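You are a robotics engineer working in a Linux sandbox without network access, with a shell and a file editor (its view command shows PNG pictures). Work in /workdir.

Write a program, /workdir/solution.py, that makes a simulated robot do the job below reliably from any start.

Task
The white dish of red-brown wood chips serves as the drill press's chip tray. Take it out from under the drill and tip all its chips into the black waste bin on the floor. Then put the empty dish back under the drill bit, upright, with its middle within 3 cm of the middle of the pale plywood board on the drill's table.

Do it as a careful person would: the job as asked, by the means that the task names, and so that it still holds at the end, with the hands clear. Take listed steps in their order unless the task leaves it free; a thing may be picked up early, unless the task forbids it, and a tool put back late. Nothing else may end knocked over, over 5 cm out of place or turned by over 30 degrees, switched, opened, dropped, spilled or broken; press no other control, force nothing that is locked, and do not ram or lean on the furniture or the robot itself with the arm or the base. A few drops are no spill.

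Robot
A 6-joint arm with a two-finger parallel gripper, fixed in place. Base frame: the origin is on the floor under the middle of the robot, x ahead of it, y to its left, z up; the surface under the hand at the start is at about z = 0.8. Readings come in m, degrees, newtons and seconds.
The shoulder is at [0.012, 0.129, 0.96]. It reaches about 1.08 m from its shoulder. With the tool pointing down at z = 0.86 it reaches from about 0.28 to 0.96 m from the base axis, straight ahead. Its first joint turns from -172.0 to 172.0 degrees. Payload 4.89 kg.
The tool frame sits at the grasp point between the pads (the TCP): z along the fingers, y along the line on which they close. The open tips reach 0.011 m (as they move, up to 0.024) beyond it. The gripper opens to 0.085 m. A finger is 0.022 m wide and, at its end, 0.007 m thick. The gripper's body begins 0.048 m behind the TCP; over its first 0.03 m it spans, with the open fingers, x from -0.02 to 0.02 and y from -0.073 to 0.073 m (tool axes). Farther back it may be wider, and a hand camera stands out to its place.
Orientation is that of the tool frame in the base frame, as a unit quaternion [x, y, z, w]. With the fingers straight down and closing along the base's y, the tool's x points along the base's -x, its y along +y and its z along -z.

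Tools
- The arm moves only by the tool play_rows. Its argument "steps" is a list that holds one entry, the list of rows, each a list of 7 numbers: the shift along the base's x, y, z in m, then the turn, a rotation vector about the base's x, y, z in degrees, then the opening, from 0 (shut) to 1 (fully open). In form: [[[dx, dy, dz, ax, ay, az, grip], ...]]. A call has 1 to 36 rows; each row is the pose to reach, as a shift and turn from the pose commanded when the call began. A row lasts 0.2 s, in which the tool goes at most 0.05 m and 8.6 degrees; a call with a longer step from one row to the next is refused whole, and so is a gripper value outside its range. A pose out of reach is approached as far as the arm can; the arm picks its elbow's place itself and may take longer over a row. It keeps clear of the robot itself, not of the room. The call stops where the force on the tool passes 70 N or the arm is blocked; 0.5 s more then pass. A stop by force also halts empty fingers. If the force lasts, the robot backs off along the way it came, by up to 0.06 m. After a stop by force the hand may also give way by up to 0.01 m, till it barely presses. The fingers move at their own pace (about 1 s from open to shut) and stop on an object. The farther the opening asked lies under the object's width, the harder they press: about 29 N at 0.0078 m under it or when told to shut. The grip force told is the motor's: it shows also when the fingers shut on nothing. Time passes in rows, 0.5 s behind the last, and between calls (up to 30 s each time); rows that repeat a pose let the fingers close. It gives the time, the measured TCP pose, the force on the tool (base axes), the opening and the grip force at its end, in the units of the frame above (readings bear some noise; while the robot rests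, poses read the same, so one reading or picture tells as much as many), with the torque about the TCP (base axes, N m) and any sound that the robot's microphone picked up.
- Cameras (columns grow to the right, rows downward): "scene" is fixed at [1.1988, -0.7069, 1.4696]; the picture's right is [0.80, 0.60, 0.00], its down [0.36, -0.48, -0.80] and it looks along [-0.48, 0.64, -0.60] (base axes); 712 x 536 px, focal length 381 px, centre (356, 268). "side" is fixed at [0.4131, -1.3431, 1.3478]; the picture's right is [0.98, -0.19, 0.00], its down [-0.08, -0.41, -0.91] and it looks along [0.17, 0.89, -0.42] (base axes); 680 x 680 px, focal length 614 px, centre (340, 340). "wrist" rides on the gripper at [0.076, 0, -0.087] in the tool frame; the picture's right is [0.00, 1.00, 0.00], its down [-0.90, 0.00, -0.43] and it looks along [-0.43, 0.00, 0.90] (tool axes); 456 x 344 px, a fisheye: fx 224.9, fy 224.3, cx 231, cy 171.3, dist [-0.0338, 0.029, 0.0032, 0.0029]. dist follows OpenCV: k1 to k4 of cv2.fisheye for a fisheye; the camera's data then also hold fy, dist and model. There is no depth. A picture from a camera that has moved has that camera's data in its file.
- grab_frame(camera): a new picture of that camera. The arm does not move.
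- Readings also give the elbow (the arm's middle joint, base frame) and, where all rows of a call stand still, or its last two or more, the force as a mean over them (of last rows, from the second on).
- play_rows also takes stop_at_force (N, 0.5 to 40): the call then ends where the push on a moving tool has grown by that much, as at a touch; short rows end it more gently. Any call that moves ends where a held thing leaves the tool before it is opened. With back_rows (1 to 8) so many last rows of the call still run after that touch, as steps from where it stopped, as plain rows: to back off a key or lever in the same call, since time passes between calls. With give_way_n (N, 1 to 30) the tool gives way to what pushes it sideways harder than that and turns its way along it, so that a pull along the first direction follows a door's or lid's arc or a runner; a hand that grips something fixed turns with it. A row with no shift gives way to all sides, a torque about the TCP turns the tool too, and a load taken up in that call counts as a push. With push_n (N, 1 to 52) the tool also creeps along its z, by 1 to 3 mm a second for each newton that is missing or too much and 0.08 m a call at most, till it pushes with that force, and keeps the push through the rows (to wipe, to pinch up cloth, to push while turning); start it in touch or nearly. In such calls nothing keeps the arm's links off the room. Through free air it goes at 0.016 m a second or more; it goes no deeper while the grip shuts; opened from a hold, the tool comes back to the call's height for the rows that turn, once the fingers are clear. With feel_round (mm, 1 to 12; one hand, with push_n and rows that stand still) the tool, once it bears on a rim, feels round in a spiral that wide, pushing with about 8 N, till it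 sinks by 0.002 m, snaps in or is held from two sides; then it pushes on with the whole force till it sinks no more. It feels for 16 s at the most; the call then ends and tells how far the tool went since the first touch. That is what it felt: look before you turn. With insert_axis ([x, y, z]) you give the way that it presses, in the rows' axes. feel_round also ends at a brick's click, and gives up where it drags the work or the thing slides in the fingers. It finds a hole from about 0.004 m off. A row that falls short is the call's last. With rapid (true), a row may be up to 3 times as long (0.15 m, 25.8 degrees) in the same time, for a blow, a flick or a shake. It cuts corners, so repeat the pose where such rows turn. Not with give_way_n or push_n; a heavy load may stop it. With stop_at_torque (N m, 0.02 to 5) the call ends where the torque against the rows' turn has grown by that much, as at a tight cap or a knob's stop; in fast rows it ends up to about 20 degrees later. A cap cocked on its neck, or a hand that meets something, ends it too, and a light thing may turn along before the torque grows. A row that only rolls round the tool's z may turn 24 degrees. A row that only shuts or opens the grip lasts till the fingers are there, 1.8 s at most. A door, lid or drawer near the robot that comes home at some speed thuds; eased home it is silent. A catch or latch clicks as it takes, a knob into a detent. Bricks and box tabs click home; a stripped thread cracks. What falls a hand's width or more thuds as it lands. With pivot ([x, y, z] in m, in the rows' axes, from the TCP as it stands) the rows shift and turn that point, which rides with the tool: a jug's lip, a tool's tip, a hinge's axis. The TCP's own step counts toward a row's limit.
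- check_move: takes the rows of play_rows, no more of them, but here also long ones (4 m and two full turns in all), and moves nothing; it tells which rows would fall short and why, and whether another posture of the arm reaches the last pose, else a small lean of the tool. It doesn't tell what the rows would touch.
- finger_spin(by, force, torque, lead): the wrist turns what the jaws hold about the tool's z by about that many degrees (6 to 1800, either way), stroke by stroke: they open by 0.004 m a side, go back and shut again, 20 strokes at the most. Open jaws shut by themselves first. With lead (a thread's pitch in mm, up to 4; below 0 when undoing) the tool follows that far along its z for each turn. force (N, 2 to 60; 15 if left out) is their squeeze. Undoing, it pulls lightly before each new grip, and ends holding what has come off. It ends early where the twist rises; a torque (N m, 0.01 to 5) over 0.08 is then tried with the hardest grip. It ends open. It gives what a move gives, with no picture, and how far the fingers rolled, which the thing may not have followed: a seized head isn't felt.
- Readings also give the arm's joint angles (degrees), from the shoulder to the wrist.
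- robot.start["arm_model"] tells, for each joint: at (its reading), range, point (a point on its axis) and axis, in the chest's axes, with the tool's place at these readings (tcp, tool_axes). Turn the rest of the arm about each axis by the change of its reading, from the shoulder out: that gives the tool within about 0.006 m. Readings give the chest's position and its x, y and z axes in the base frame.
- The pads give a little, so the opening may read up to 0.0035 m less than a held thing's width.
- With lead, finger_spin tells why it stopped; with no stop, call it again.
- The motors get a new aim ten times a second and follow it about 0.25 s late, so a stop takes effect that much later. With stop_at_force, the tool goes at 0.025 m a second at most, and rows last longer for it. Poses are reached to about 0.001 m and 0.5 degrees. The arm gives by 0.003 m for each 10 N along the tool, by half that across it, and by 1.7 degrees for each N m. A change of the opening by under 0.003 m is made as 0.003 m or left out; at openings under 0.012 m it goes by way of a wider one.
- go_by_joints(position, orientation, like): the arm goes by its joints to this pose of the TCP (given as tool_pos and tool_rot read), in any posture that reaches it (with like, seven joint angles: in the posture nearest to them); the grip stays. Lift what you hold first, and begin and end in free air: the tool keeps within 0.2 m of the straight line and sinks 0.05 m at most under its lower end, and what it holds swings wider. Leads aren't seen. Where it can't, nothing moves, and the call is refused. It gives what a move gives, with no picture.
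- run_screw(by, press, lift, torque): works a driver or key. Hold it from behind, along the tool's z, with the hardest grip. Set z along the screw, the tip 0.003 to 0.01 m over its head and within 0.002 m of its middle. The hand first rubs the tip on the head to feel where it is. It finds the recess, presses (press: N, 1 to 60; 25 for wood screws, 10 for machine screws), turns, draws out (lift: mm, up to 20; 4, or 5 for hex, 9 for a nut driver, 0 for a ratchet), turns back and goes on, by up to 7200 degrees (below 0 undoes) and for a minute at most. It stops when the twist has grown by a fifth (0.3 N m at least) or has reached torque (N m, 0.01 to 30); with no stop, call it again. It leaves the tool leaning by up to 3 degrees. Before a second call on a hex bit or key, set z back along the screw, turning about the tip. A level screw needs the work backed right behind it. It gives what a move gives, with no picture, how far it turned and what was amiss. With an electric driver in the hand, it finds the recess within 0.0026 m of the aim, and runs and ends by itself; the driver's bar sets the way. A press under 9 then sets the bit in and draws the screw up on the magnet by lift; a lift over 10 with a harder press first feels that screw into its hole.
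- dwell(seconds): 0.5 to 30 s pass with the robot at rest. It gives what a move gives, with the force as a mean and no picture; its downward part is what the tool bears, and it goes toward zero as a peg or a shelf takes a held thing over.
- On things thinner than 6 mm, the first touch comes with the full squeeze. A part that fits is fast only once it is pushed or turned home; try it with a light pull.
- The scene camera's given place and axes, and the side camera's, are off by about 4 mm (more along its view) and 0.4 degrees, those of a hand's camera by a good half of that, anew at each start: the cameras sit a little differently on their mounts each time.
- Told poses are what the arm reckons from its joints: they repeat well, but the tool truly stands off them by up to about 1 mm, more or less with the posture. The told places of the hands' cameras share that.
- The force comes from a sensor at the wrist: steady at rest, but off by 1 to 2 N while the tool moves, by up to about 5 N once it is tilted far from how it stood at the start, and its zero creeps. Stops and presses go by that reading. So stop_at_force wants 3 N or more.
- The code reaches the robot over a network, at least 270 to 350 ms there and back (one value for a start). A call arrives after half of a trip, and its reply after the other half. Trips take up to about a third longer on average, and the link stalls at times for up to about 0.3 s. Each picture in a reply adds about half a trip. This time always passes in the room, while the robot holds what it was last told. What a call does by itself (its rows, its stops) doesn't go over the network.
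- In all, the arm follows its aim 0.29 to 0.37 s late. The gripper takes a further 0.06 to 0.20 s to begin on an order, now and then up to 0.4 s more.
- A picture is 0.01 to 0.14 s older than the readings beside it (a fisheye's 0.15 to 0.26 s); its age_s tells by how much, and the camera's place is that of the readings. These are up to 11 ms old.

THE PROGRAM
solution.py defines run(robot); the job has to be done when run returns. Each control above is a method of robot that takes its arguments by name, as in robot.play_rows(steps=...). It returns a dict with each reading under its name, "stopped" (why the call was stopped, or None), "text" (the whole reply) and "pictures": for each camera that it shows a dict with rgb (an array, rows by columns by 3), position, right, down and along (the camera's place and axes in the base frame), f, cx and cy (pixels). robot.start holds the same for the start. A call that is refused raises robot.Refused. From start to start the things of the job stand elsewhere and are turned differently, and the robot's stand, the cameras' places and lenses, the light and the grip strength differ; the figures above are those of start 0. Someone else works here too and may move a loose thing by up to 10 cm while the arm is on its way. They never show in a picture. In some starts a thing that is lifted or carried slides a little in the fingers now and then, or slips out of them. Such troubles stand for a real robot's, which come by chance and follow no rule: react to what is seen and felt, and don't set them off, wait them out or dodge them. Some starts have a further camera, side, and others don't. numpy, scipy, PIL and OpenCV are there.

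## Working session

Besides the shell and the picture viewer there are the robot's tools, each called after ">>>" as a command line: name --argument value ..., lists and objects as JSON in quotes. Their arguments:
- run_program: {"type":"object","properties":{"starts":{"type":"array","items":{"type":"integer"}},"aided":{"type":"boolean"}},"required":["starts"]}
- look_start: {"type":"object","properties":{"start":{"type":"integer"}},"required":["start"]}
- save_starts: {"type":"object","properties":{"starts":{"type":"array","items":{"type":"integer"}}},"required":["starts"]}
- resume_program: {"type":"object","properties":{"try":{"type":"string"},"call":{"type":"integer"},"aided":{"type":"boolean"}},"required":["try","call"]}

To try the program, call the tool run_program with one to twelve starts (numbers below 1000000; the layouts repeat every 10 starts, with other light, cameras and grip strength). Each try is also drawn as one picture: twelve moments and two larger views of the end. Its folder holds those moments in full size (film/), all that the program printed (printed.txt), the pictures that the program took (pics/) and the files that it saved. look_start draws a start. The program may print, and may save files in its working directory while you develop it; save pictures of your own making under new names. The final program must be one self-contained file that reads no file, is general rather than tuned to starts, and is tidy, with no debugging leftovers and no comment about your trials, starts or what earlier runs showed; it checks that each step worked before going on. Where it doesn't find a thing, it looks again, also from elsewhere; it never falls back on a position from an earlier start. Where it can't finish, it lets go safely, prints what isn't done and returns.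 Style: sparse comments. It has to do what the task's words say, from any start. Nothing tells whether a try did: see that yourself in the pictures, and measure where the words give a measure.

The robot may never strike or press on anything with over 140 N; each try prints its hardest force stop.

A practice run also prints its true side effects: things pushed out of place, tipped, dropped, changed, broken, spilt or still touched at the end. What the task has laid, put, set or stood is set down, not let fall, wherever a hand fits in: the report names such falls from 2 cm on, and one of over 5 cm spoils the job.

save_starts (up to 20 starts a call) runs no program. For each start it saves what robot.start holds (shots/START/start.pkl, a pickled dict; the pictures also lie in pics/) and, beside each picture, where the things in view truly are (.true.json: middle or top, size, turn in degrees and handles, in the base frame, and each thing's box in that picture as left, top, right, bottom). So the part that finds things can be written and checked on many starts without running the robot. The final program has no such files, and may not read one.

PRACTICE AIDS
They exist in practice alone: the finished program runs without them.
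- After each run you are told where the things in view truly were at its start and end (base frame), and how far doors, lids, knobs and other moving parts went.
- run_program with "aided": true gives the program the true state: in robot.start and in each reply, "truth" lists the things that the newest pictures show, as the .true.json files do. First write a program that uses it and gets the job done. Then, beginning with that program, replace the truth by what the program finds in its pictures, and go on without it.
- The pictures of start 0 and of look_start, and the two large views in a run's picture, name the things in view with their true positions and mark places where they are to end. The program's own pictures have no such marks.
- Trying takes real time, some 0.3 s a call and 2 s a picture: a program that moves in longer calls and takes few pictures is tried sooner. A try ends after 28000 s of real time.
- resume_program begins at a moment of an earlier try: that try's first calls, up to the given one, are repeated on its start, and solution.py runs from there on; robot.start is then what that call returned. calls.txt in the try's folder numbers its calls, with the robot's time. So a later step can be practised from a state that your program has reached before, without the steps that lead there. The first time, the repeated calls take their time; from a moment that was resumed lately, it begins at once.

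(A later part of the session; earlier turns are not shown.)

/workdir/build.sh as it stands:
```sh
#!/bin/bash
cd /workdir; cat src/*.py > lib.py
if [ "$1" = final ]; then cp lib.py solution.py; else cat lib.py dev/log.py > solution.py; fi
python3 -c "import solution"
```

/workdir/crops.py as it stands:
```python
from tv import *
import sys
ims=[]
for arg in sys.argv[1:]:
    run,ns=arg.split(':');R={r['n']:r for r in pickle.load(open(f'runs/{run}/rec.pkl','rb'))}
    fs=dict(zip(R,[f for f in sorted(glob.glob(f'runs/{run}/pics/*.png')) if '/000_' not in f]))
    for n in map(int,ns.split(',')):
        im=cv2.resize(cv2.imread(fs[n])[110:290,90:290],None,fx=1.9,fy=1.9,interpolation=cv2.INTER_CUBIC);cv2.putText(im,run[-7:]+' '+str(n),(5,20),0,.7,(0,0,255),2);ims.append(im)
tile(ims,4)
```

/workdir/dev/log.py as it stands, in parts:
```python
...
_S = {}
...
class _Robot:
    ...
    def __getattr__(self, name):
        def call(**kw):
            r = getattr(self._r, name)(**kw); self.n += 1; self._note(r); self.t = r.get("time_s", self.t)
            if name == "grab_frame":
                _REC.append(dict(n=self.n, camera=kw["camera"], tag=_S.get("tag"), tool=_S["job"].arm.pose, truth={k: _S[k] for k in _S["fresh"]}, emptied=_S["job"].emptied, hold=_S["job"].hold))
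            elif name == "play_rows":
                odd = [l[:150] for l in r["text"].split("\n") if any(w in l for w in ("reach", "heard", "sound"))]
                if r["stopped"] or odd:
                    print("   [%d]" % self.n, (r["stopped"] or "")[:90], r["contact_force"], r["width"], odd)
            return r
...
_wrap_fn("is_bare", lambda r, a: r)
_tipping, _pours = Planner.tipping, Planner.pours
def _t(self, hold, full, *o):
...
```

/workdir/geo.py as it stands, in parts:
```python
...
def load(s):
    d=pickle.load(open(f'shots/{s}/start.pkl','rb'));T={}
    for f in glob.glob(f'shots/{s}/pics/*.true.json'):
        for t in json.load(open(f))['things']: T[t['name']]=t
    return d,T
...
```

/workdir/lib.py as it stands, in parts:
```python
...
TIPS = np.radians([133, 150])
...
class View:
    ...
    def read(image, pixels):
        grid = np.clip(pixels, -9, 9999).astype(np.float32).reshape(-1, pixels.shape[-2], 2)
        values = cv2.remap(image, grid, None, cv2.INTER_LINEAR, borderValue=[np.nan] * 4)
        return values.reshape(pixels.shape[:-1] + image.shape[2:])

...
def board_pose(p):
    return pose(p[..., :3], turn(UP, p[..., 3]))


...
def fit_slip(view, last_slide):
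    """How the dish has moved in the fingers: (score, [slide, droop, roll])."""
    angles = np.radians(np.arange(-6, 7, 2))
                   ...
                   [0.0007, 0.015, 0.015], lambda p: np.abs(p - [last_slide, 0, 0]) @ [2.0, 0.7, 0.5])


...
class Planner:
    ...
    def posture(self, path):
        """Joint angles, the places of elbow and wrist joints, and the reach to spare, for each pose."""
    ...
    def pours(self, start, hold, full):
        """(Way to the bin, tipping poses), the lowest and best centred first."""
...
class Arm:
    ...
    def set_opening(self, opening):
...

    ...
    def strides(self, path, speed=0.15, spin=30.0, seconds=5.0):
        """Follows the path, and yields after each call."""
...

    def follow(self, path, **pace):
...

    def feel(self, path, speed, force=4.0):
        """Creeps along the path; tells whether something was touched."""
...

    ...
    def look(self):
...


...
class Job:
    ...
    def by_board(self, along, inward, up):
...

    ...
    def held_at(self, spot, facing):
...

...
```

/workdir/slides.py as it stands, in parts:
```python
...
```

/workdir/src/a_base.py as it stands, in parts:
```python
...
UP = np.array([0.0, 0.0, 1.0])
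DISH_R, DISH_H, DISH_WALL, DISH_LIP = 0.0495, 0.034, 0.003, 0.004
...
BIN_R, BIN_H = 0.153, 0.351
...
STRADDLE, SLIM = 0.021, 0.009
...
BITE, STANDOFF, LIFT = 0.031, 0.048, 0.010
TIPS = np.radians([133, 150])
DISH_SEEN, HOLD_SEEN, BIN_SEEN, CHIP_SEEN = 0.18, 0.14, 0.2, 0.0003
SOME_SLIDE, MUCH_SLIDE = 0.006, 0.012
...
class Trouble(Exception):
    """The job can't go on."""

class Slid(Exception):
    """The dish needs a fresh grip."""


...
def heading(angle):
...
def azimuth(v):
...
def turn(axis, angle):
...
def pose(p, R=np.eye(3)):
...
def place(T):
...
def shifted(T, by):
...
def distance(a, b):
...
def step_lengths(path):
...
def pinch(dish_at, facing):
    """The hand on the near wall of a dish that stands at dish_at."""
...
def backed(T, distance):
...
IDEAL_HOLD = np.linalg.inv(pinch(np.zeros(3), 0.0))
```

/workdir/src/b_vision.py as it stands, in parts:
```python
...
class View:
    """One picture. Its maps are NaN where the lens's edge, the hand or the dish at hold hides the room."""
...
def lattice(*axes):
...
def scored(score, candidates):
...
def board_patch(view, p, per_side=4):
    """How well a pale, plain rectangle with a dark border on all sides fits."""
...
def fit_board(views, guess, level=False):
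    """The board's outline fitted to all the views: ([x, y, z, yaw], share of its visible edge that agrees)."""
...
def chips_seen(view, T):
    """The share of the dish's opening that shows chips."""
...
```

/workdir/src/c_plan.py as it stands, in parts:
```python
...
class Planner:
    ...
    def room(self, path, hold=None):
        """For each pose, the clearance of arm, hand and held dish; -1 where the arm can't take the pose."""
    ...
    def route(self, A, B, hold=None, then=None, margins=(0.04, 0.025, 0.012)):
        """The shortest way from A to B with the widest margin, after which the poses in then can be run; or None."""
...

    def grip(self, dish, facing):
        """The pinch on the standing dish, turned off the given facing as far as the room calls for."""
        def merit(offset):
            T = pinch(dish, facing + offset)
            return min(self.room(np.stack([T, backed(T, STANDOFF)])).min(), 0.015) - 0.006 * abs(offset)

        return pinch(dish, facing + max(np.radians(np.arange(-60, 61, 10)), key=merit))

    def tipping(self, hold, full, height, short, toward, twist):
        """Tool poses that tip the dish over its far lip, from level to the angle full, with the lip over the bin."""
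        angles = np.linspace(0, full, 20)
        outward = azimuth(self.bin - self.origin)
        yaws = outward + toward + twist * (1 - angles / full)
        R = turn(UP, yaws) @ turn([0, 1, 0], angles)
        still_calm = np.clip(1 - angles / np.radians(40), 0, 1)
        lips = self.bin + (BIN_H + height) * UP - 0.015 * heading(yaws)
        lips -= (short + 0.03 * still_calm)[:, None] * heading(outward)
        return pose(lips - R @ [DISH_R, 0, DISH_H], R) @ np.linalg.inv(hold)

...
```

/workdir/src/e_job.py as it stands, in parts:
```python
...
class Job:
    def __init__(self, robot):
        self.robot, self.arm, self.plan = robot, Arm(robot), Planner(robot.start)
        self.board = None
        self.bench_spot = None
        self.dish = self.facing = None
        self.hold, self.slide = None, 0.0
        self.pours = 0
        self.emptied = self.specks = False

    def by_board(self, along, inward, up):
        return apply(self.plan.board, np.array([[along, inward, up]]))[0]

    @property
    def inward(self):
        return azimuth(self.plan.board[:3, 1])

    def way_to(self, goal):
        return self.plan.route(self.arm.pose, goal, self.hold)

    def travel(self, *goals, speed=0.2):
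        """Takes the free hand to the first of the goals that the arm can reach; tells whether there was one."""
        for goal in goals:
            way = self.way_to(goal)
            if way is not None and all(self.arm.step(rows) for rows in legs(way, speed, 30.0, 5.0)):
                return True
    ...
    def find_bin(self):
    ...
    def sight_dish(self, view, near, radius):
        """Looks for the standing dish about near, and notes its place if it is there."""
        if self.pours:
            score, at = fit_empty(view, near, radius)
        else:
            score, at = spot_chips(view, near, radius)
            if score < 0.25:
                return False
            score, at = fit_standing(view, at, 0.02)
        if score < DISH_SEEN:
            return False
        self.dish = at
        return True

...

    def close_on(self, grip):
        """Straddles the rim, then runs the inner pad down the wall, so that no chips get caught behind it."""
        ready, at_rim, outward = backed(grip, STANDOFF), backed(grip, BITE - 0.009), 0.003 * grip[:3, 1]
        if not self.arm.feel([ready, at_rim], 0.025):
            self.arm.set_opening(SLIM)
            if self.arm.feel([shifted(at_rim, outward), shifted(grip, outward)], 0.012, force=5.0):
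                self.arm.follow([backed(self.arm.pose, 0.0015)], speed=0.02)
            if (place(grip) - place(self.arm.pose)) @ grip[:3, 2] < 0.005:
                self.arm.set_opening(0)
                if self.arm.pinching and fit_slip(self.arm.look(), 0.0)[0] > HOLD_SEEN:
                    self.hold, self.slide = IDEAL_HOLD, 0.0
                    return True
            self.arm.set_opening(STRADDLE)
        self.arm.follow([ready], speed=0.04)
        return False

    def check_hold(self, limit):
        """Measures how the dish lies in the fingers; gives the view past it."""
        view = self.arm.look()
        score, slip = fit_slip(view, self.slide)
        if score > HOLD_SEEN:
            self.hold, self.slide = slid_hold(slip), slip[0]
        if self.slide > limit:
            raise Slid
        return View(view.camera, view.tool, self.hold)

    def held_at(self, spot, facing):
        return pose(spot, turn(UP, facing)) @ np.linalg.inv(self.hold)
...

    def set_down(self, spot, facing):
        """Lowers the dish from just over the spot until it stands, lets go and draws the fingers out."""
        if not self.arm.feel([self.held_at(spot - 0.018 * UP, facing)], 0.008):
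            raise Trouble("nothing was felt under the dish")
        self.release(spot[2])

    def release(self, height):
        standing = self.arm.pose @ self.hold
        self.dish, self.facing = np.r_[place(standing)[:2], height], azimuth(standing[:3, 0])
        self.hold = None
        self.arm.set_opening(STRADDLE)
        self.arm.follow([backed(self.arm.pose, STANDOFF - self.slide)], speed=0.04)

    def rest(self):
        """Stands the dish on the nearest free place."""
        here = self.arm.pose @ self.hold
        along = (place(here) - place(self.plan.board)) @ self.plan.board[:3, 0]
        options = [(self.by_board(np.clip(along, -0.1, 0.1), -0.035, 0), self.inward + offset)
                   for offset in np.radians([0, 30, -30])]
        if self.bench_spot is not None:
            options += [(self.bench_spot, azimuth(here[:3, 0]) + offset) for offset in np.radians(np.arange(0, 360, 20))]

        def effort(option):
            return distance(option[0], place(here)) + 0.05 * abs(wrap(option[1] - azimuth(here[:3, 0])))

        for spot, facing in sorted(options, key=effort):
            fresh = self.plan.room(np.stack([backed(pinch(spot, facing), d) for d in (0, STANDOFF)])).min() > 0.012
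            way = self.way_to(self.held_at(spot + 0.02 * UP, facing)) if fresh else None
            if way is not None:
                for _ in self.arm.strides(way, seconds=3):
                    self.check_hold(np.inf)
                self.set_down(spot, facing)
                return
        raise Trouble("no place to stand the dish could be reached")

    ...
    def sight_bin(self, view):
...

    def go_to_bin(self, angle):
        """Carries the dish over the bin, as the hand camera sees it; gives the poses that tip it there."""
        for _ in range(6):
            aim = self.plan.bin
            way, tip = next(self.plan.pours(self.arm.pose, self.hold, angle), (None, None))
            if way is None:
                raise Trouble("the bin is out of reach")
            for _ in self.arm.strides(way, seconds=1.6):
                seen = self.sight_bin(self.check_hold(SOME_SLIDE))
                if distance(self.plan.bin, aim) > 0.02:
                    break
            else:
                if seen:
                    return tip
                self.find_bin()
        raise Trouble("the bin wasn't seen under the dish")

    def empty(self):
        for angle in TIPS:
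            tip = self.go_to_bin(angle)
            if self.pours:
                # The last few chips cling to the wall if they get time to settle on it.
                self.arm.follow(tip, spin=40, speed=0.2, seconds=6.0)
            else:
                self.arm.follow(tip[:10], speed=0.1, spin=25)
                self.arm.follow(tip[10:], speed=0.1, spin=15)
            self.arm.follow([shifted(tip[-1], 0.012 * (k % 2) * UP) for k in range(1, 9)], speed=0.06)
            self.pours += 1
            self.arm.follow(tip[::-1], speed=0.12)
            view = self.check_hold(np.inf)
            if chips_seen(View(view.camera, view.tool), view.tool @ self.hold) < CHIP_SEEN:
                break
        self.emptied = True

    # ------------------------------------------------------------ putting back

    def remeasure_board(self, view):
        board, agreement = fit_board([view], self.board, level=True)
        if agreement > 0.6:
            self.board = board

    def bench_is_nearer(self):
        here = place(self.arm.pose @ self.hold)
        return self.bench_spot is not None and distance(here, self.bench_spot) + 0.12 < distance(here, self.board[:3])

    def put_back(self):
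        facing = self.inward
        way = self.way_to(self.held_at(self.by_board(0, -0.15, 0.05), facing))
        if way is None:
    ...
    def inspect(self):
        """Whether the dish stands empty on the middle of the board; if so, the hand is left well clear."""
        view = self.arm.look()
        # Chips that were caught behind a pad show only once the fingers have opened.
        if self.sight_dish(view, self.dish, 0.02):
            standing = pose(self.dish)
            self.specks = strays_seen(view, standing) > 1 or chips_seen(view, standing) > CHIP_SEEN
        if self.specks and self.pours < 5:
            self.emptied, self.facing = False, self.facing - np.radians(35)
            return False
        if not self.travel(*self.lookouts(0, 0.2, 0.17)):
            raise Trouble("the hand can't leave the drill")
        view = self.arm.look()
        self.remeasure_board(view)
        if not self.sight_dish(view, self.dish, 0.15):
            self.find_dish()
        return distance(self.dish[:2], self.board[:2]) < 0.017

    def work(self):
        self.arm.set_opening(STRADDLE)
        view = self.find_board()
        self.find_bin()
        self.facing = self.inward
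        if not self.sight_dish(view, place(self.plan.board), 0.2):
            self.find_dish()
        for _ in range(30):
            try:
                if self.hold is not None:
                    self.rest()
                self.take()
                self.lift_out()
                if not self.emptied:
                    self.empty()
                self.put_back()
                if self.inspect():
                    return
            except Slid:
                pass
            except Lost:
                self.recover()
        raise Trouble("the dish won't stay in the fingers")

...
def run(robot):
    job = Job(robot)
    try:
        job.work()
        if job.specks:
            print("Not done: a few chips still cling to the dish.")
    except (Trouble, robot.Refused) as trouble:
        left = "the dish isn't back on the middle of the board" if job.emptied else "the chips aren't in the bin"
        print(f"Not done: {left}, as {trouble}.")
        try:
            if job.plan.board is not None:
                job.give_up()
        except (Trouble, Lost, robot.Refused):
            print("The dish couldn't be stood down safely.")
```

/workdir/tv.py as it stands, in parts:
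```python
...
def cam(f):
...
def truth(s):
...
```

>>> resume_program --try "016_start18" --call 129 --aided true

```text
start 18: the program ran to its end; ended at 327 s after 33 calls; force stops 0; side effects: none; picture: runs/018_start18/film.png
truly, at the start (base frame, m): oil dish middle [0.473, 0.692, 0.999], turned -81.0 degrees; waste bin middle [0.834, -0.124, 0.175], turned -118.0 degrees; plywood backer board top [0.478, 0.69, 0.982], turned -45.0 degrees
truly, at the end (base frame, m): oil dish middle [0.362, 0.363, 0.817], turned 120.0 degrees; waste bin middle [0.834, -0.124, 0.175], turned -118.0 degrees; plywood backer board top [0.478, 0.691, 0.982], turned -45.0 degrees; plywood board middle [0.479, 0.69, 0.978], turned -45.0 degrees; drill press table middle [0.495, 0.699, 0.954], slid to 0.0 (shut 0.0, open 0.04); grip mat middle [0.495, 0.686, 0.972], its own corners [[0.256, 0.737, 0.972], [0.539, 0.454, 0.972], [0.695, 0.592, 0.972], [0.466, 0.948, 0.972]], 100% lying open; support roller middle [0.752, 0.42, 0.962], turned to -0.0 degrees (shut 0.0, open 360.0); drill chuck middle [0.495, 0.707, 1.181], turned to 0.0 degrees (shut 0.0, open 360.0)
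truly, parts that move: drill press table slides from 0 (shut) to 40 (open) mm: 0 at the start, 0 to 0 on the way, 0 at the end; support roller turns from 0 (shut) to 360 (open) degrees: -0 at the start, -0 to -0 on the way, -0 at the end; drill chuck turns from 0 (shut) to 360 (open) degrees: 0 at the start, 0 to 0 on the way, 0 at the end
ready tool [ -0.  -0. -48.] dish [ -2.2 -34.4  75.3] 0 [-0.3  0.6  0.3] 0.0208 
rim tool [  0.1  -0.2 -22.7] dish [ -2.3 -34.2  50. ] 0 [ 0.3  0.7 -0.4] 0.0208 
down tool [-0.1  3.7 -9.4] dish [ -1.4 -37.7  36.6] 0 [0.1 0.3 0.2] 0.0099 stopped in row 11: the force on the tool changed by as much as was asked; the commanded pose now lies on the row's line, as far along as the tool got
ready tool [  0.7  -0.1 -48.7] dish [ -2.3 -33.8  75.9] 0 [-0.   0.2 -0.3] 0.0208 
rim tool [  0.3   0.2 -22. ] dish [ -1.4 -34.2  49.2] 0 [-0.5  0.4 -0.7] 0.0208 
down tool [ 0.3  3.4 -0.4] dish [ -1.7 -37.4  27.5] 0 [-0.1  0.2 -0.9] 0.0099 
ready tool [ -0.5   0.7 -47. ] dish [ -1.1 -34.7  74.1] 0 [-0.5  0.3 -0. ] 0.0208 
rim tool [  0.7  -0.  -22.2] dish [ -1.7 -34.   49.4] 0 [ 0.  -0.  -0.3] 0.0208 
down tool [-0.6  3.1 -0.7] dish [ -0.9 -37.1  27.8] 0 [-0.3  0.1 -0.7] 0.0099 
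ready tool [  0.7   0.7 -47.7] dish [ -1.7 -34.8  74.7] 0 [0.  0.1 0.4] 0.0208 
rim tool [ -0.   -0.5 -21.9] dish [ -1.3 -33.7  48.9] 0 [-0.2  0.1 -0.8] 0.0208 
down tool [-0.   2.8 -0.1] dish [ -1.4 -36.8  27.2] 0 [ 0.   0.3 -0.7] 0.0099 
ready tool [ -0.3   0.6 -48. ] dish [ -0.7 -35.   74.9] 0 [ 0.1 -0.5  0.2] 0.0208
```

```bash
cd /workdir && python3 - <<'EOF'
def sub(path, old, new):
    s=open(path).read(); assert s.count(old)==1,(path,old,s.count(old)); open(path,'w').write(s.replace(old,new))
A,C,E='src/a_base.py','src/c_plan.py','src/e_job.py'
s=open(E).read()
i=s.index("    def close_on(self"); j=s.index("    def check_hold(")
s=s[:i]+'''    def close_on(self, grip):
        ready = backed(grip, STANDOFF)
        if not self.arm.feel([ready, backed(grip, BITE - 0.009)], 0.025):
            self.arm.set_opening(SLIM)
            if self.sink_to(grip):
                self.arm.set_opening(0)
                if self.arm.pinching and fit_slip(self.arm.look(), 0.0)[0] > HOLD_SEEN:
                    self.hold, self.slide = IDEAL_HOLD, 0.0
                    return True
            self.arm.set_opening(STRADDLE)
        self.arm.follow([ready], speed=0.04)
        return False

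    def sink_to(self, grip):
        """Runs the inner pad down the wall, so that few chips get caught behind it; tells whether it got there."""
        def way_left():
            return (place(grip) - place(self.arm.pose)) @ grip[:3, 2]

        for outward in (0.003, 0.001, 0.0):
            goal = shifted(grip, outward * grip[:3, 1])
            if self.arm.feel([backed(goal, way_left()), goal], 0.012, force=5.0):
                self.arm.follow([backed(self.arm.pose, 0.0015)], speed=0.02)
            if way_left() < 0.004:
                return True
        return False

'''+s[j:]
open(E,'w').write(s)
sub(E,"""            if self.pours:
                # The last few chips cling to the wall if they get time to settle on it.
                self.arm.follow(tip, spin=40, speed=0.2, seconds=6.0)
            else:
                self.arm.follow(tip[:10], speed=0.1, spin=25)
                self.arm.follow(tip[10:], speed=0.1, spin=15)
            self.arm.follow([shifted(tip[-1], 0.012 * (k % 2) * UP) for k in range(1, 9)], speed=0.06)
""","""            self.arm.follow(tip[:10], speed=0.1, spin=25)
            self.arm.follow(tip[10:], speed=0.1, spin=15)
            for sense in (1, -1):
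                roll = self.plan.rolling(tip[-1], self.hold, sense)
                print("   roll", len(roll))
                self.arm.follow(roll, spin=38)
                self.arm.follow(roll[::-1], spin=38)
""")
open(C,'a').write('''
    def rolling(self, tipped, hold, sense):
        """Poses that roll the tipped dish about its own axis, as far as there is room."""
        angles = sense * np.radians(np.arange(0, 91, 10))
        path = tipped @ hold @ pose(np.zeros(3), turn(UP, angles)) @ np.linalg.inv(hold)
        return path[:max(np.cumprod(self.room(path, hold) > 0.03).sum(), 1)]
''')
EOF
./build.sh; cat t7.py | head -40
```

```text
from tv import *
import time
class R: pass
for s in range(10):
    d,T=load(s);r=R();r.start=d;j=Job(r);k=j.plan;tb,tn,td=truth(s);k.board=board_pose(tb);k.bin=tn
    A=j.arm.pose;out=[s,(k.posture(A[None])[1][0,0]-d['elbow']).round(3),k.room(A[None]).round(3),apply(np.linalg.inv(k.board),td[None])[0,:2].round(3)]
    for goals in (j.lookouts(0,.27,.25),j.lookouts(0,.2,.17)):
        for i,g in enumerate(goals):
            w=k.route(A,g)
            if w is not None: out+=[i,round(step_lengths(w).sum(),2)];A=g;break
        else: out+=['none']
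    out.append([int(k.route(j.arm.pose,g) is not None) for g in j.scan_poses()])
    g=k.grip(td,j.inward);out.append(np.degrees(azimuth(g[:3,2])-j.inward).round())
    j.hold=IDEAL_HOLD;P=j.held_at(j.by_board(0,-.15,.05),j.inward)
    t=time.time();w,tip=next(k.pours(P,IDEAL_HOLD,TIPS[0]));out+=['pour',round(step_lengths(w).sum(),2),place(tip[0]@IDEAL_HOLD)[2].round(2),round(time.time()-t,1)]
    b=k.route(tip[0],P,IDEAL_HOLD);out+=['back',b is not None and round(step_lengths(b).sum(),2)]
    print(*out);continue
    spot=j.by_board(.15,-.32,-.182);ok=[]
    for f in range(0,360,20):
        F=np.radians(f)+j.inward
        fresh=k.room(np.stack([backed(pinch(spot,F),x) for x in (0,STANDOFF)])).min()>0.012
        w1=k.route(tip[0],j.held_at(spot+.02*UP,F),IDEAL_HOLD) if fresh else None
        if w1 is not None: ok.append((f,round(step_lengths(w1).sum(),2)))
    print(*out,np.degrees(wrap(azimuth((tip[0]@IDEAL_HOLD)[:3,0])-j.inward)).round());print('    ',[(a,float(b)) for a,b in ok])
```

```bash
cd /workdir && cat > t15.py <<'EOF'
from tv import *
class R: pass
for s in range(10):
    d,T=load(s);r=R();r.start=d;j=Job(r);k=j.plan;tb,tn,td=truth(s);k.board=board_pose(tb);k.bin=tn
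    j.hold=IDEAL_HOLD;P=j.held_at(j.by_board(0,-.15,.05),j.inward)
    w,tip=next(k.pours(P,IDEAL_HOLD,TIPS[0]))
    out=[s,np.degrees(k.posture(tip)[0][-1]).round(),[len(k.rolling(tip[-1],IDEAL_HOLD,x))-1 for x in(1,-1)]]
    for sense in (1,-1):
        path=tip[-1]@pose(np.zeros(3),turn(UP,sense*np.radians(np.arange(0,121,10))))
        out.append(int(np.cumprod(k.room(np.r_[tip,path],IDEAL_HOLD)[20:]>.03).sum()-1))
    print(*out)
print(np.degrees(k.limits))
EOF
python3 t15.py
```

```text
0 [ -51.   90.   32.  -22.   22. -143.] [1, 1] 12 2
1 [ 10. 108.  48. 264.  91.  90.] [0, 2] 8 12
2 [ -46.   95.   22.  -29.   22. -144.] [1, 0] 12 2
3 [-26. 106.  52. 269. 119.  80.] [1, 0] 9 12
4 [ -70.  104.   27.   -8.   24. -138.] [1, 0] 12 3
5 [ -42.   96.   22.  -11.   29. -126.] [2, 0] 12 4
6 [ -69.   96.   46.    7.   25. -133.] [2, 2] 12 3
7 [ -47.   84.   48.   13.   39. -113.] [4, 2] 12 5
8 [ -9. 109.  44. 263. 119.  80.] [0, 2] 9 12
9 [-38. 107.  37. 253.  92.  89.] [0, 2] 8 12
[[-170.  170.]
 [ -95.  112.]
 [   2.  164.]
 [ -66.  273.]
 [-170.  170.]
 [-175.  175.]]
```

```bash
cd /workdir && python3 - <<'EOF'
def sub(path, old, new):
    s=open(path).read(); assert s.count(old)==1,(path,old,s.count(old)); open(path,'w').write(s.replace(old,new))
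A,C,E='src/a_base.py','src/c_plan.py','src/e_job.py'
s=open(C).read()
s=s[:s.index("    def rolling")]+'''    def rolling(self, tip, hold, sense):
        """Poses that roll the hand about its own axis at the end of a tip, as far as there is room."""
        path = tip[-1] @ pose(np.zeros(3), turn(UP, sense * np.radians(np.arange(0, 81, 10))))
        free = self.room(np.r_[tip, path], hold)[len(tip):] > 0.03
        return path[:max(np.cumprod(free).sum(), 1)]
'''
open(C,'w').write(s)
sub(E,"self.plan.rolling(tip[-1], self.hold, sense)","self.plan.rolling(tip, self.hold, sense)")
EOF
./build.sh
```

```text
(no output)
```

>>> run_program --starts '[14,18]' --aided true

```text
start 14: the program ran to its end; ended at 376 s after 158 calls; force stops 0; side effects: none; picture: runs/019_start14/film.png
truly, at the start (base frame, m): oil dish middle [0.615, 0.442, 0.999], turned 133.0 degrees; waste bin middle [0.621, -0.387, 0.175], turned 123.0 degrees; plywood backer board top [0.62, 0.478, 0.982], turned -45.0 degrees; drill press switch middle [0.572, 0.441, 1.332], turned to -25.0 degrees (shut -25.0, open 25.0)
truly, at the end (base frame, m): oil dish middle [0.627, 0.481, 0.999], turned -158.0 degrees; waste bin middle [0.621, -0.387, 0.175], turned 123.0 degrees; plywood backer board top [0.622, 0.48, 0.982], turned -45.0 degrees; drill chuck middle [0.636, 0.495, 1.181], turned to 0.0 degrees (shut 0.0, open 360.0); drill press switch middle [0.572, 0.441, 1.332], turned to -25.0 degrees (shut -25.0, open 25.0); quill lock lever middle [0.575, 0.54, 1.28], turned to 70.0 degrees (shut 0.0, open 70.0); drill quill middle [0.636, 0.495, 1.289], slid to 0.0 (shut 0.0, open 0.06); plywood board middle [0.623, 0.479, 0.978], turned -45.0 degrees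; grip mat middle [0.637, 0.474, 0.972], its own corners [[0.398, 0.525, 0.972], [0.682, 0.242, 0.972], [0.838, 0.38, 0.972], [0.609, 0.736, 0.972]], 100% lying open; drill press table middle [0.637, 0.487, 0.954], slid to 0.0 (shut 0.0, open 0.04); feed handle middle [0.747, 0.455, 1.327], turned to 0.0 degrees (shut 0.0, open 170.0)
truly, parts that move: drill press switch turns from -25 (shut) to 25 (open) degrees: -25 at the start, -25 to -25 on the way, -25 at the end; quill lock lever turns from 0 (shut) to 70 (open) degrees: 70 at the start, 70 to 70 on the way, 70 at the end; drill chuck turns from 0 (shut) to 360 (open) degrees: 0 at the start, 0 to 0 on the way, 0 at the end; drill quill slides from 0 (shut) to 60 (open) mm: 0 at the start, 0 to 0 on the way, 0 at the end; feed handle turns from 0 (shut) to 170 (open) degrees: 0 at the start, 0 to 0 on the way, 0 at the end; drill press table slides from 0 (shut) to 40 (open) mm: 0 at the start, 0 to 0 on the way, 0 at the end; support roller turns from 0 (shut) to 360 (open) degrees: -0 at the start, -0 to -0 on the way, -0 at the end; table crank turns from 0 (shut) to 1800 (open) degrees: 0 at the start, 0 to 0.1 on the way, 0.1 at the end
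   [56] strays_seen 55
   [113] strays_seen 11
   [156] strays_seen 0
END t=375 calls 158

start 18: the program ran to its end; ended at 354 s after 155 calls; force stops 0; side effects: none; picture: runs/019_start18/film.png
truly, at the start (base frame, m): oil dish middle [0.473, 0.692, 0.999], turned -81.0 degrees; waste bin middle [0.834, -0.124, 0.175], turned -118.0 degrees; plywood backer board top [0.478, 0.69, 0.982], turned -45.0 degrees
truly, at the end (base frame, m): oil dish middle [0.48, 0.691, 0.999], turned -45.0 degrees; waste bin middle [0.834, -0.124, 0.175], turned -118.0 degrees; plywood backer board top [0.479, 0.691, 0.982], turned -45.0 degrees; drill chuck middle [0.495, 0.707, 1.181], turned to 0.0 degrees (shut 0.0, open 360.0); drill press switch middle [0.431, 0.653, 1.332], turned to -25.0 degrees (shut -25.0, open 25.0); quill lock lever middle [0.433, 0.753, 1.28], turned to 70.0 degrees (shut 0.0, open 70.0); drill quill middle [0.495, 0.707, 1.289], slid to 0.0 (shut 0.0, open 0.06); plywood board middle [0.48, 0.69, 0.978], turned -45.0 degrees; grip mat middle [0.495, 0.686, 0.972], its own corners [[0.256, 0.737, 0.972], [0.539, 0.454, 0.972], [0.695, 0.592, 0.972], [0.467, 0.948, 0.972]], 100% lying open; drill press table middle [0.495, 0.699, 0.954], slid to 0.0 (shut 0.0, open 0.04); feed handle middle [0.605, 0.668, 1.327], turned to 0.0 degrees (shut 0.0, open 170.0)
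truly, parts that move: drill press switch turns from -25 (shut) to 25 (open) degrees: -25 at the start, -25 to -25 on the way, -25 at the end; drill chuck turns from 0 (shut) to 360 (open) degrees: 0 at the start, 0 to 0 on the way, 0 at the end; quill lock lever turns from 0 (shut) to 70 (open) degrees: 70 at the start, 70 to 70 on the way, 70 at the end; drill quill slides from 0 (shut) to 60 (open) mm: 0 at the start, 0 to 0 on the way, 0 at the end; feed handle turns from 0 (shut) to 170 (open) degrees: 0 at the start, 0 to 0 on the way, 0 at the end; drill press table slides from 0 (shut) to 40 (open) mm: 0 at the start, 0 to 0 on the way, 0 at the end; table crank turns from 0 (shut) to 1800 (open) degrees: 0 at the start, 0 to 0.1 on the way, 0.1 at the end; support roller turns from 0 (shut) to 360 (open) degrees: -0 at the start, -0 to -0 on the way, -0 at the end
   [64] strays_seen 35
   [153] strays_seen 0
END t=354 calls 155
```

```bash
cd /workdir && python3 slides.py 019_start14 019_start18; grep -h "chips_seen\|roll\|stopped" runs/019_start1[48]/log.txt | cut -c1-60| tr '\n' ' '; python3 crops.py 019_start14:$(grep -h "chips_seen\|strays" runs/019_start14/log.txt | sed 's/.*\[\([0-9]*\)\].*/\1/' | uniq | paste -sd,) 019_start18:$(grep -h "chips_seen\|strays" runs/019_start18/log.txt | sed 's/.*\[\([0-9]*\)\].*/\1/' | uniq | paste -sd,)
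```

```text
== 019_start14
 28
[16] t29: 30 29 go_to_bin@36 30 29 30 30 30 30 put_back@88 30 30 30 29 30 30 set_down@118 inspect@125 strays=55 30
[63] t140: 29 29 go_to_bin@148 29 30 30 30 30 30 go_to_bin@200 30 30 put_back@238 30 30 29 29 29 set_down@263 inspect@270 strays=11 29
[120] t284: 30 30 go_to_bin@292 28 29 30 29 30 put_back@339 30 29 29 29 29 set_down@364 inspect@372 strays=0
== 019_start18
 28
[16] t30: 29 28 go_to_bin@38 28 28 28 28 27 27 27 26 put_back@100 27 27 28 28 28 27 27 28 set_down@137 inspect@145 strays=35 29
[71] t160: 28 29 go_to_bin@168 29 29 35 !Slid rest@181 34 set_down@187 28
[94] t209: 28 go_to_bin@214 29 28 28 28 38 put_back@265 38 !Slid rest@269 38 44 set_down@279 28
[131] t305: 29 put_back@309 31 31 30 36 35 35 35 set_down@343 inspect@350 strays=0
   roll 9    roll 4    [39] chips_seen 0.0000    [53] stopped in row 13: the force on the tool changed by     roll 9    roll 4    [86] chips_seen 0.0042    roll 9    roll 1    [98] chips_seen 0.0048    [110] stopped in row 12: the force on the tool changed by    roll 9    roll 4    [141] chips_seen 0.0000    [153] stopped in row 13: the force on the tool changed by    [156] chips_seen 0.0000    roll 9    roll 9    [43] chips_seen 0.0000    [61] stopped in row 12: the force on the tool changed by     [85] stopped in row 19: the force on the tool changed by     roll 9    roll 9    [113] chips_seen 0.0000    [120] stopped in row 19: the force on the tool changed by    [127] stopped in row 8: the force on the tool changed by     [150] stopped in row 14: the force on the tool changed by    [153] chips_seen 0.0000 
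```

View /workdir/pics/z.png

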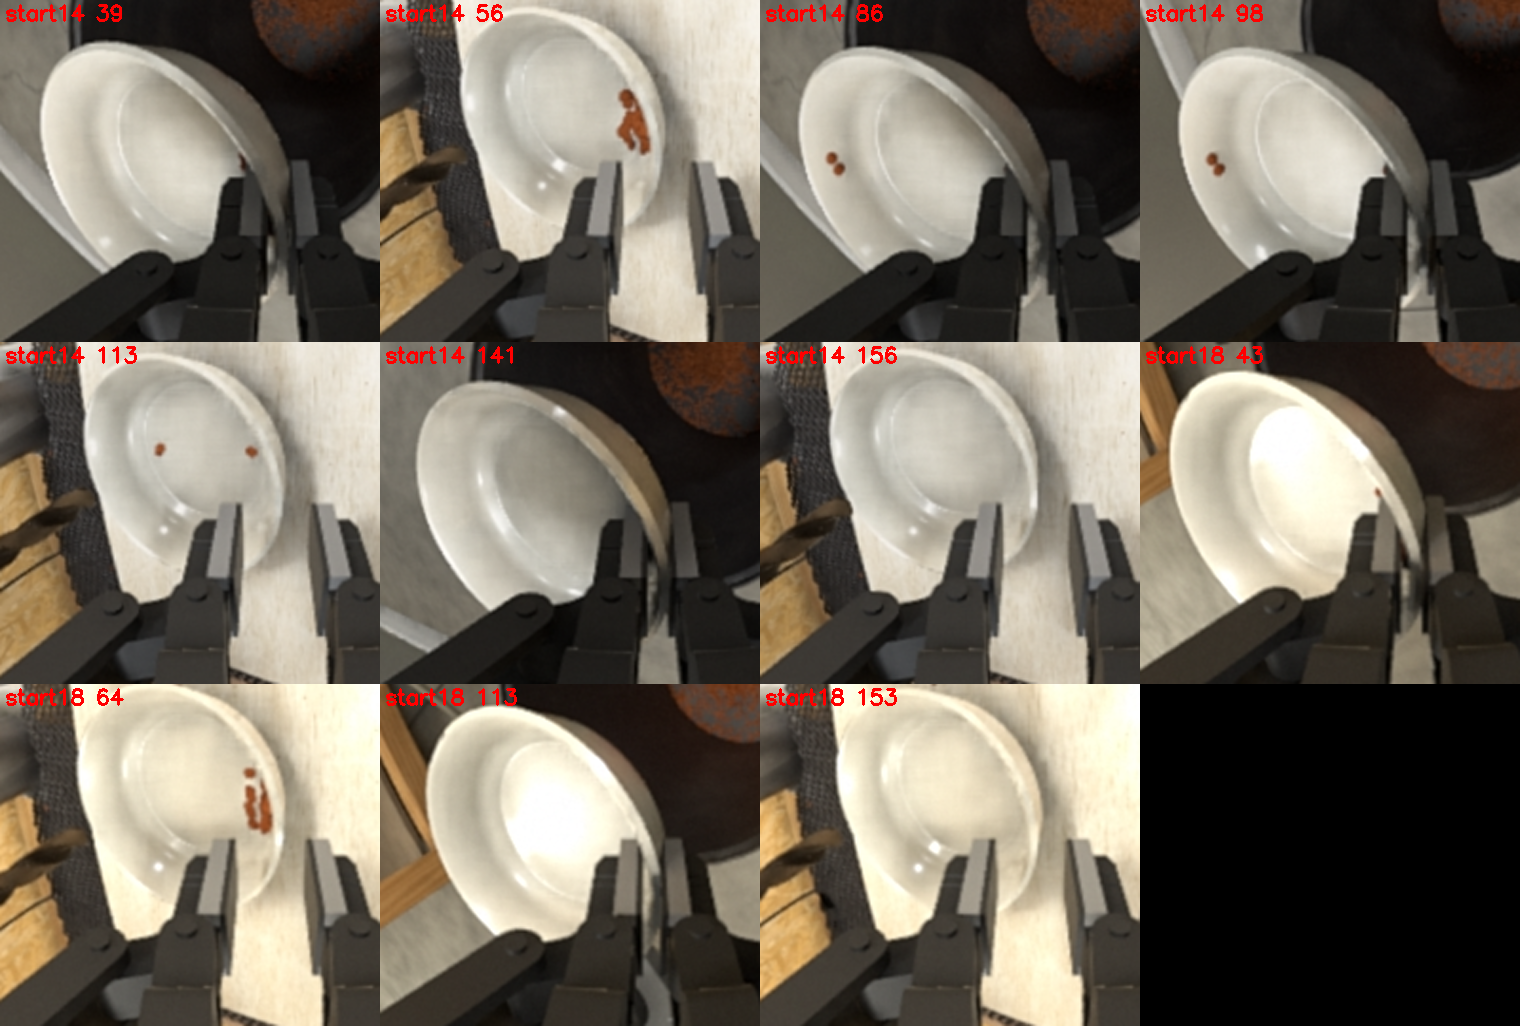

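```bash
cd /workdir && cp -r src src_v2 && python3 - <<'EOF'
def sub(path, old, new):
    s=open(path).read(); assert s.count(old)==1,(path,old,s.count(old)); open(path,'w').write(s.replace(old,new))
def between(path, a, b, new):
    s=open(path).read(); i=s.index(a); j=s.index(b,i) if b else len(s); open(path,'w').write(s[:i]+new+s[j:])
A,B,C,E='src/a_base.py','src/b_vision.py','src/c_plan.py','src/e_job.py'
for p in (A,E):
    s=open(p).read().replace("Slid)","Regrip)").replace("class Slid(","class Regrip(").replace("raise Slid","raise Regrip").replace("except Slid","except Regrip");open(p,'w').write(s)
sub(A,"TIPS = np.radians([133, 150])\n","TIP, MAX_POURS = np.radians(133), 4\n")
between(C,"\n    def rolling",None,"")
between(C,"    def grip(self","    def tipping",'''    def grip_room(self, dish, facing):
        T = pinch(dish, facing)
        return min(self.room(np.stack([T, backed(T, STANDOFF)])).min(), 0.015)

    def grip(self, dish, facing):
        """The pinch on the standing dish, turned off the given facing as far as the room calls for."""
        offsets = np.radians(np.arange(-60, 61, 10))
        return pinch(dish, facing + max(offsets, key=lambda by: self.grip_room(dish, facing + by) - 0.006 * abs(by)))

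''')
between(C,"    def tipping",None,'''    def tipping(self, hold, height, short, toward, twist):
        """Tool poses that tip the dish over its far lip, with the lip over the bin."""
        angles = np.linspace(0, TIP, 20)
        outward = azimuth(self.bin - self.origin)
        yaws = outward + toward + twist * (1 - angles / TIP)
        R = turn(UP, yaws) @ turn([0, 1, 0], angles)
        still_calm = np.clip(1 - angles / np.radians(40), 0, 1)
        lips = self.bin + (BIN_H + height) * UP - 0.015 * heading(yaws)
        lips -= (short + 0.03 * still_calm)[:, None] * heading(outward)
        return pose(lips - R @ [DISH_R, 0, DISH_H], R) @ np.linalg.inv(hold)

    def pour(self, start, hold):
        """(Way to the bin, tipping poses), as low and as well centred as the arm allows."""
        options = itertools.product(np.arange(0.18, 0.55, 0.04), (0, 0.025, 0.05, 0.075),
                                    np.radians(np.arange(140, 300, 10)), np.radians([0, 40, -40, 80, -80]))
        for option in sorted(options, key=lambda o: o[0] + 2 * o[1] + 40 * o[1]**2 + 0.02 * abs(o[3])):
            tip = self.tipping(hold, *option)
            if self.room(tip[[0, 10, -1]], hold).min() > 0.04 and self.room(tip, hold).min() > 0.04:
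                way = self.route(start, tip[0], hold, then=tip)
                if way is not None:
                    return way, tip
        raise Trouble("the bin is out of reach")
''')
sub(E,"""            fresh = self.plan.room(np.stack([backed(pinch(spot, facing), d) for d in (0, STANDOFF)])).min() > 0.012
            way = self.way_to(self.held_at(spot + 0.02 * UP, facing)) if fresh else None
""","""            roomy = self.plan.grip_room(spot, facing) > 0.012
            way = self.way_to(self.held_at(spot + 0.02 * UP, facing)) if roomy else None
""")
between(E,"    def set_down","    def rest",'''    def set_down(self, spot, facing):
        """Lowers the dish from just over the spot until it stands, lets go and draws the fingers out."""
        if not self.arm.feel([self.held_at(spot - 0.018 * UP, facing)], 0.008):
            raise Trouble("nothing was felt under the dish")
        standing = self.arm.pose @ self.hold
        self.dish, self.facing = np.r_[place(standing)[:2], spot[2]], azimuth(standing[:3, 0])
        self.hold = None
        self.arm.set_opening(STRADDLE)
        self.arm.follow([backed(self.arm.pose, STANDOFF - self.slide)], speed=0.04)
        # The inner pad holds some chips back during a pour, so the next grip goes elsewhere on the rim.
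        if self.just_poured:
            self.just_poured = False
            self.facing = max(self.facing + np.radians([-45, 45]), key=lambda f: self.plan.grip_room(self.dish, f))

''')
between(E,"    def go_to_bin","    # ------------------------------------------------------------ putting back",'''    def go_to_bin(self):
        """Carries the dish over the bin, as the hand camera sees it; gives the poses that tip it there."""
        for _ in range(6):
            aim = self.plan.bin
            way, tip = self.plan.pour(self.arm.pose, self.hold)
            for _ in self.arm.strides(way, seconds=1.6):
                seen = self.sight_bin(self.check_hold(SOME_SLIDE))
                if distance(self.plan.bin, aim) > 0.02:
                    break
            else:
                if seen:
                    return tip
                self.find_bin()
        raise Trouble("the bin wasn't seen under the dish")

    def empty(self):
        tip = self.go_to_bin()
        self.arm.follow(tip[:10], speed=0.1, spin=25)
        self.arm.follow(tip[10:], speed=0.1, spin=15)
        self.arm.follow([shifted(tip[-1], 0.012 * (k % 2) * UP) for k in range(1, 9)], speed=0.06)
        self.pours, self.just_poured = self.pours + 1, True
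        self.arm.follow(tip[::-1], speed=0.12)
        view = self.check_hold(np.inf)
        self.specks = self.pours == 1 or chips_seen(View(view.camera, view.tool), view.tool @ self.hold) > CHIP_SEEN
        if self.needs_pour:
            raise Regrip

''')
sub(E,"self.emptied = self.specks = False","self.just_poured, self.specks = False, True")
sub(E,"""    def way_to(self""","""    @property
    def needs_pour(self):
        return self.specks and self.pours < MAX_POURS

    def way_to(self""")
sub(E,"""        # Chips that were caught behind a pad show only once the fingers have opened.
""","")
sub(E,"""        if self.specks and self.pours < 5:
            self.emptied, self.facing = False, self.facing - np.radians(35)
            return False
""","""        if self.needs_pour:
            return False
""")
sub(E,"if not self.emptied:\n","if self.needs_pour:\n")
sub(E,"""        left = "the dish isn't back on the middle of the board" if job.emptied else "the chips aren't in the bin"
        print(f"Not done: {left}, as {trouble}.")
""","""        chips = "chips are left in the dish, and " if job.specks else ""
        print(f"Not done: {chips}the dish isn't back on the middle of the board: {trouble}.")
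""")
between(E,"    def remeasure_board","    def bench_is_nearer",'''    def remeasure_board(self, view):
        """Looks for the board where it was, then all about; tells whether it was seen."""
        board, agreement = fit_board([view], self.board, level=True)
        if agreement < 0.6:
            span = np.arange(-0.12, 0.13, 0.01)
            candidates = self.board + lattice(span, span, [0.0], np.radians(np.arange(-30, 31, 6)))
            guess = candidates[scored(lambda p: board_patch(view, p, 8), candidates).argmax()]
            board, agreement = fit_board([view], guess, level=True)
        if agreement > 0.6:
            self.board = board

''')
sub(E,'''        """Looks for the board where it was, then all about; tells whether it was seen."""\n''','''        """Looks for the board where it was, then all about.""" \n'''.replace('""" \n','"""\n'))
L='dev/log.py'
between(L,"_tipping, _pours","_init = ",'''_tipping, _pour = Planner.tipping, Planner.pour
def _t(self, hold, *o):
    _S["option"] = o; return _tipping(self, hold, *o)
def _p(self, *a):
    way, tip = _pour(self, *a)
    o = _S["option"]; print("   pour", np.round(o[:2], 3), np.degrees(o[2:]).round(), "way %.2f" % step_lengths(way).sum()); return way, tip
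Planner.tipping, Planner.pour = _t, _p
''')
sub(L,'emptied=_S["job"].emptied','emptied=_S["job"].pours > 0')
EOF
./build.sh; grep -h "fit_board" runs/01[069]*/log.txt | awk '{print $3}' | sort -n | head -20 | tr '\n' ' '; grep -h "fit_board" runs/01[069]*/log.txt | wc -l
```

```text
0.00 0.84 0.84 0.87 0.88 0.91 0.92 0.93 0.96 0.96 0.96 0.96 0.97 0.98 0.99 0.99 1.00 1.00 1.00 1.00 58
```

```bash
cd /workdir && cat > t16.py <<'EOF'
from tv import *
import types,time
rng=np.random.default_rng(0)
for run in ['016_start10','016_start12','016_start15','019_start18','010_start7','010_start9']:
    rec=pickle.load(open(f'runs/{run}/rec.pkl','rb'));fs=[f for f in sorted(glob.glob(f'runs/{run}/pics/*.png')) if '/000_' not in f]
    ns=[int(m) for m in re.findall(r'\[(\d+)\] fit_board',open(f'runs/{run}/log.txt').read())][2:]
    for r,f in zip(rec,fs):
        if r['n'] in ns and 'plywood backer board' in r['truth']:
            b=r['truth']['plywood backer board'];tb=np.r_[b['top'],np.radians(b['yaw'])]
            v=View(cam(f),r['tool'],r['hold']);out=[]
            t=time.time()
            for k in range(3):
                j=types.SimpleNamespace(board=tb+np.r_[0.09*heading(rng.uniform(0,7)),rng.normal()*.1])
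                Job.remeasure_board(j,v);out.append(int(distance(j.board[:2],tb[:2])*1000))
            print(run,r['n'],r['tag'],out,round(time.time()-t,1))
EOF
python3 t16.py
```

```text
016_start10 41 put_back [3, 3, 4] 0.8
016_start10 79 put_back [2, 2, 90] 0.7
016_start10 88 inspect [4, 4, 4] 0.7
016_start12 134 put_back [7, 7, 7] 0.7
016_start12 143 inspect [4, 4, 4] 0.5
016_start15 46 put_back [29, 5, 29] 0.6
016_start15 93 put_back [5, 5, 5] 0.6
016_start15 148 put_back [6, 6, 6] 0.7
016_start15 157 inspect [5, 5, 31] 0.2
019_start18 57 put_back [12, 14, 11] 0.7
019_start18 146 put_back [2, 2, 2] 0.5
019_start18 155 inspect [3, 3, 3] 0.7
010_start7 90 put_back [9, 9, 9] 0.7
010_start7 285 put_back [9, 56, 9] 0.4
010_start7 306 put_back [9, 50, 9] 0.5
010_start7 315 inspect [32, 6, 6] 0.3
010_start9 136 put_back [7, 19, 5] 0.4
010_start9 192 put_back [21, 5, 5] 0.5
010_start9 201 inspect [1, 1, 29] 0.4
```

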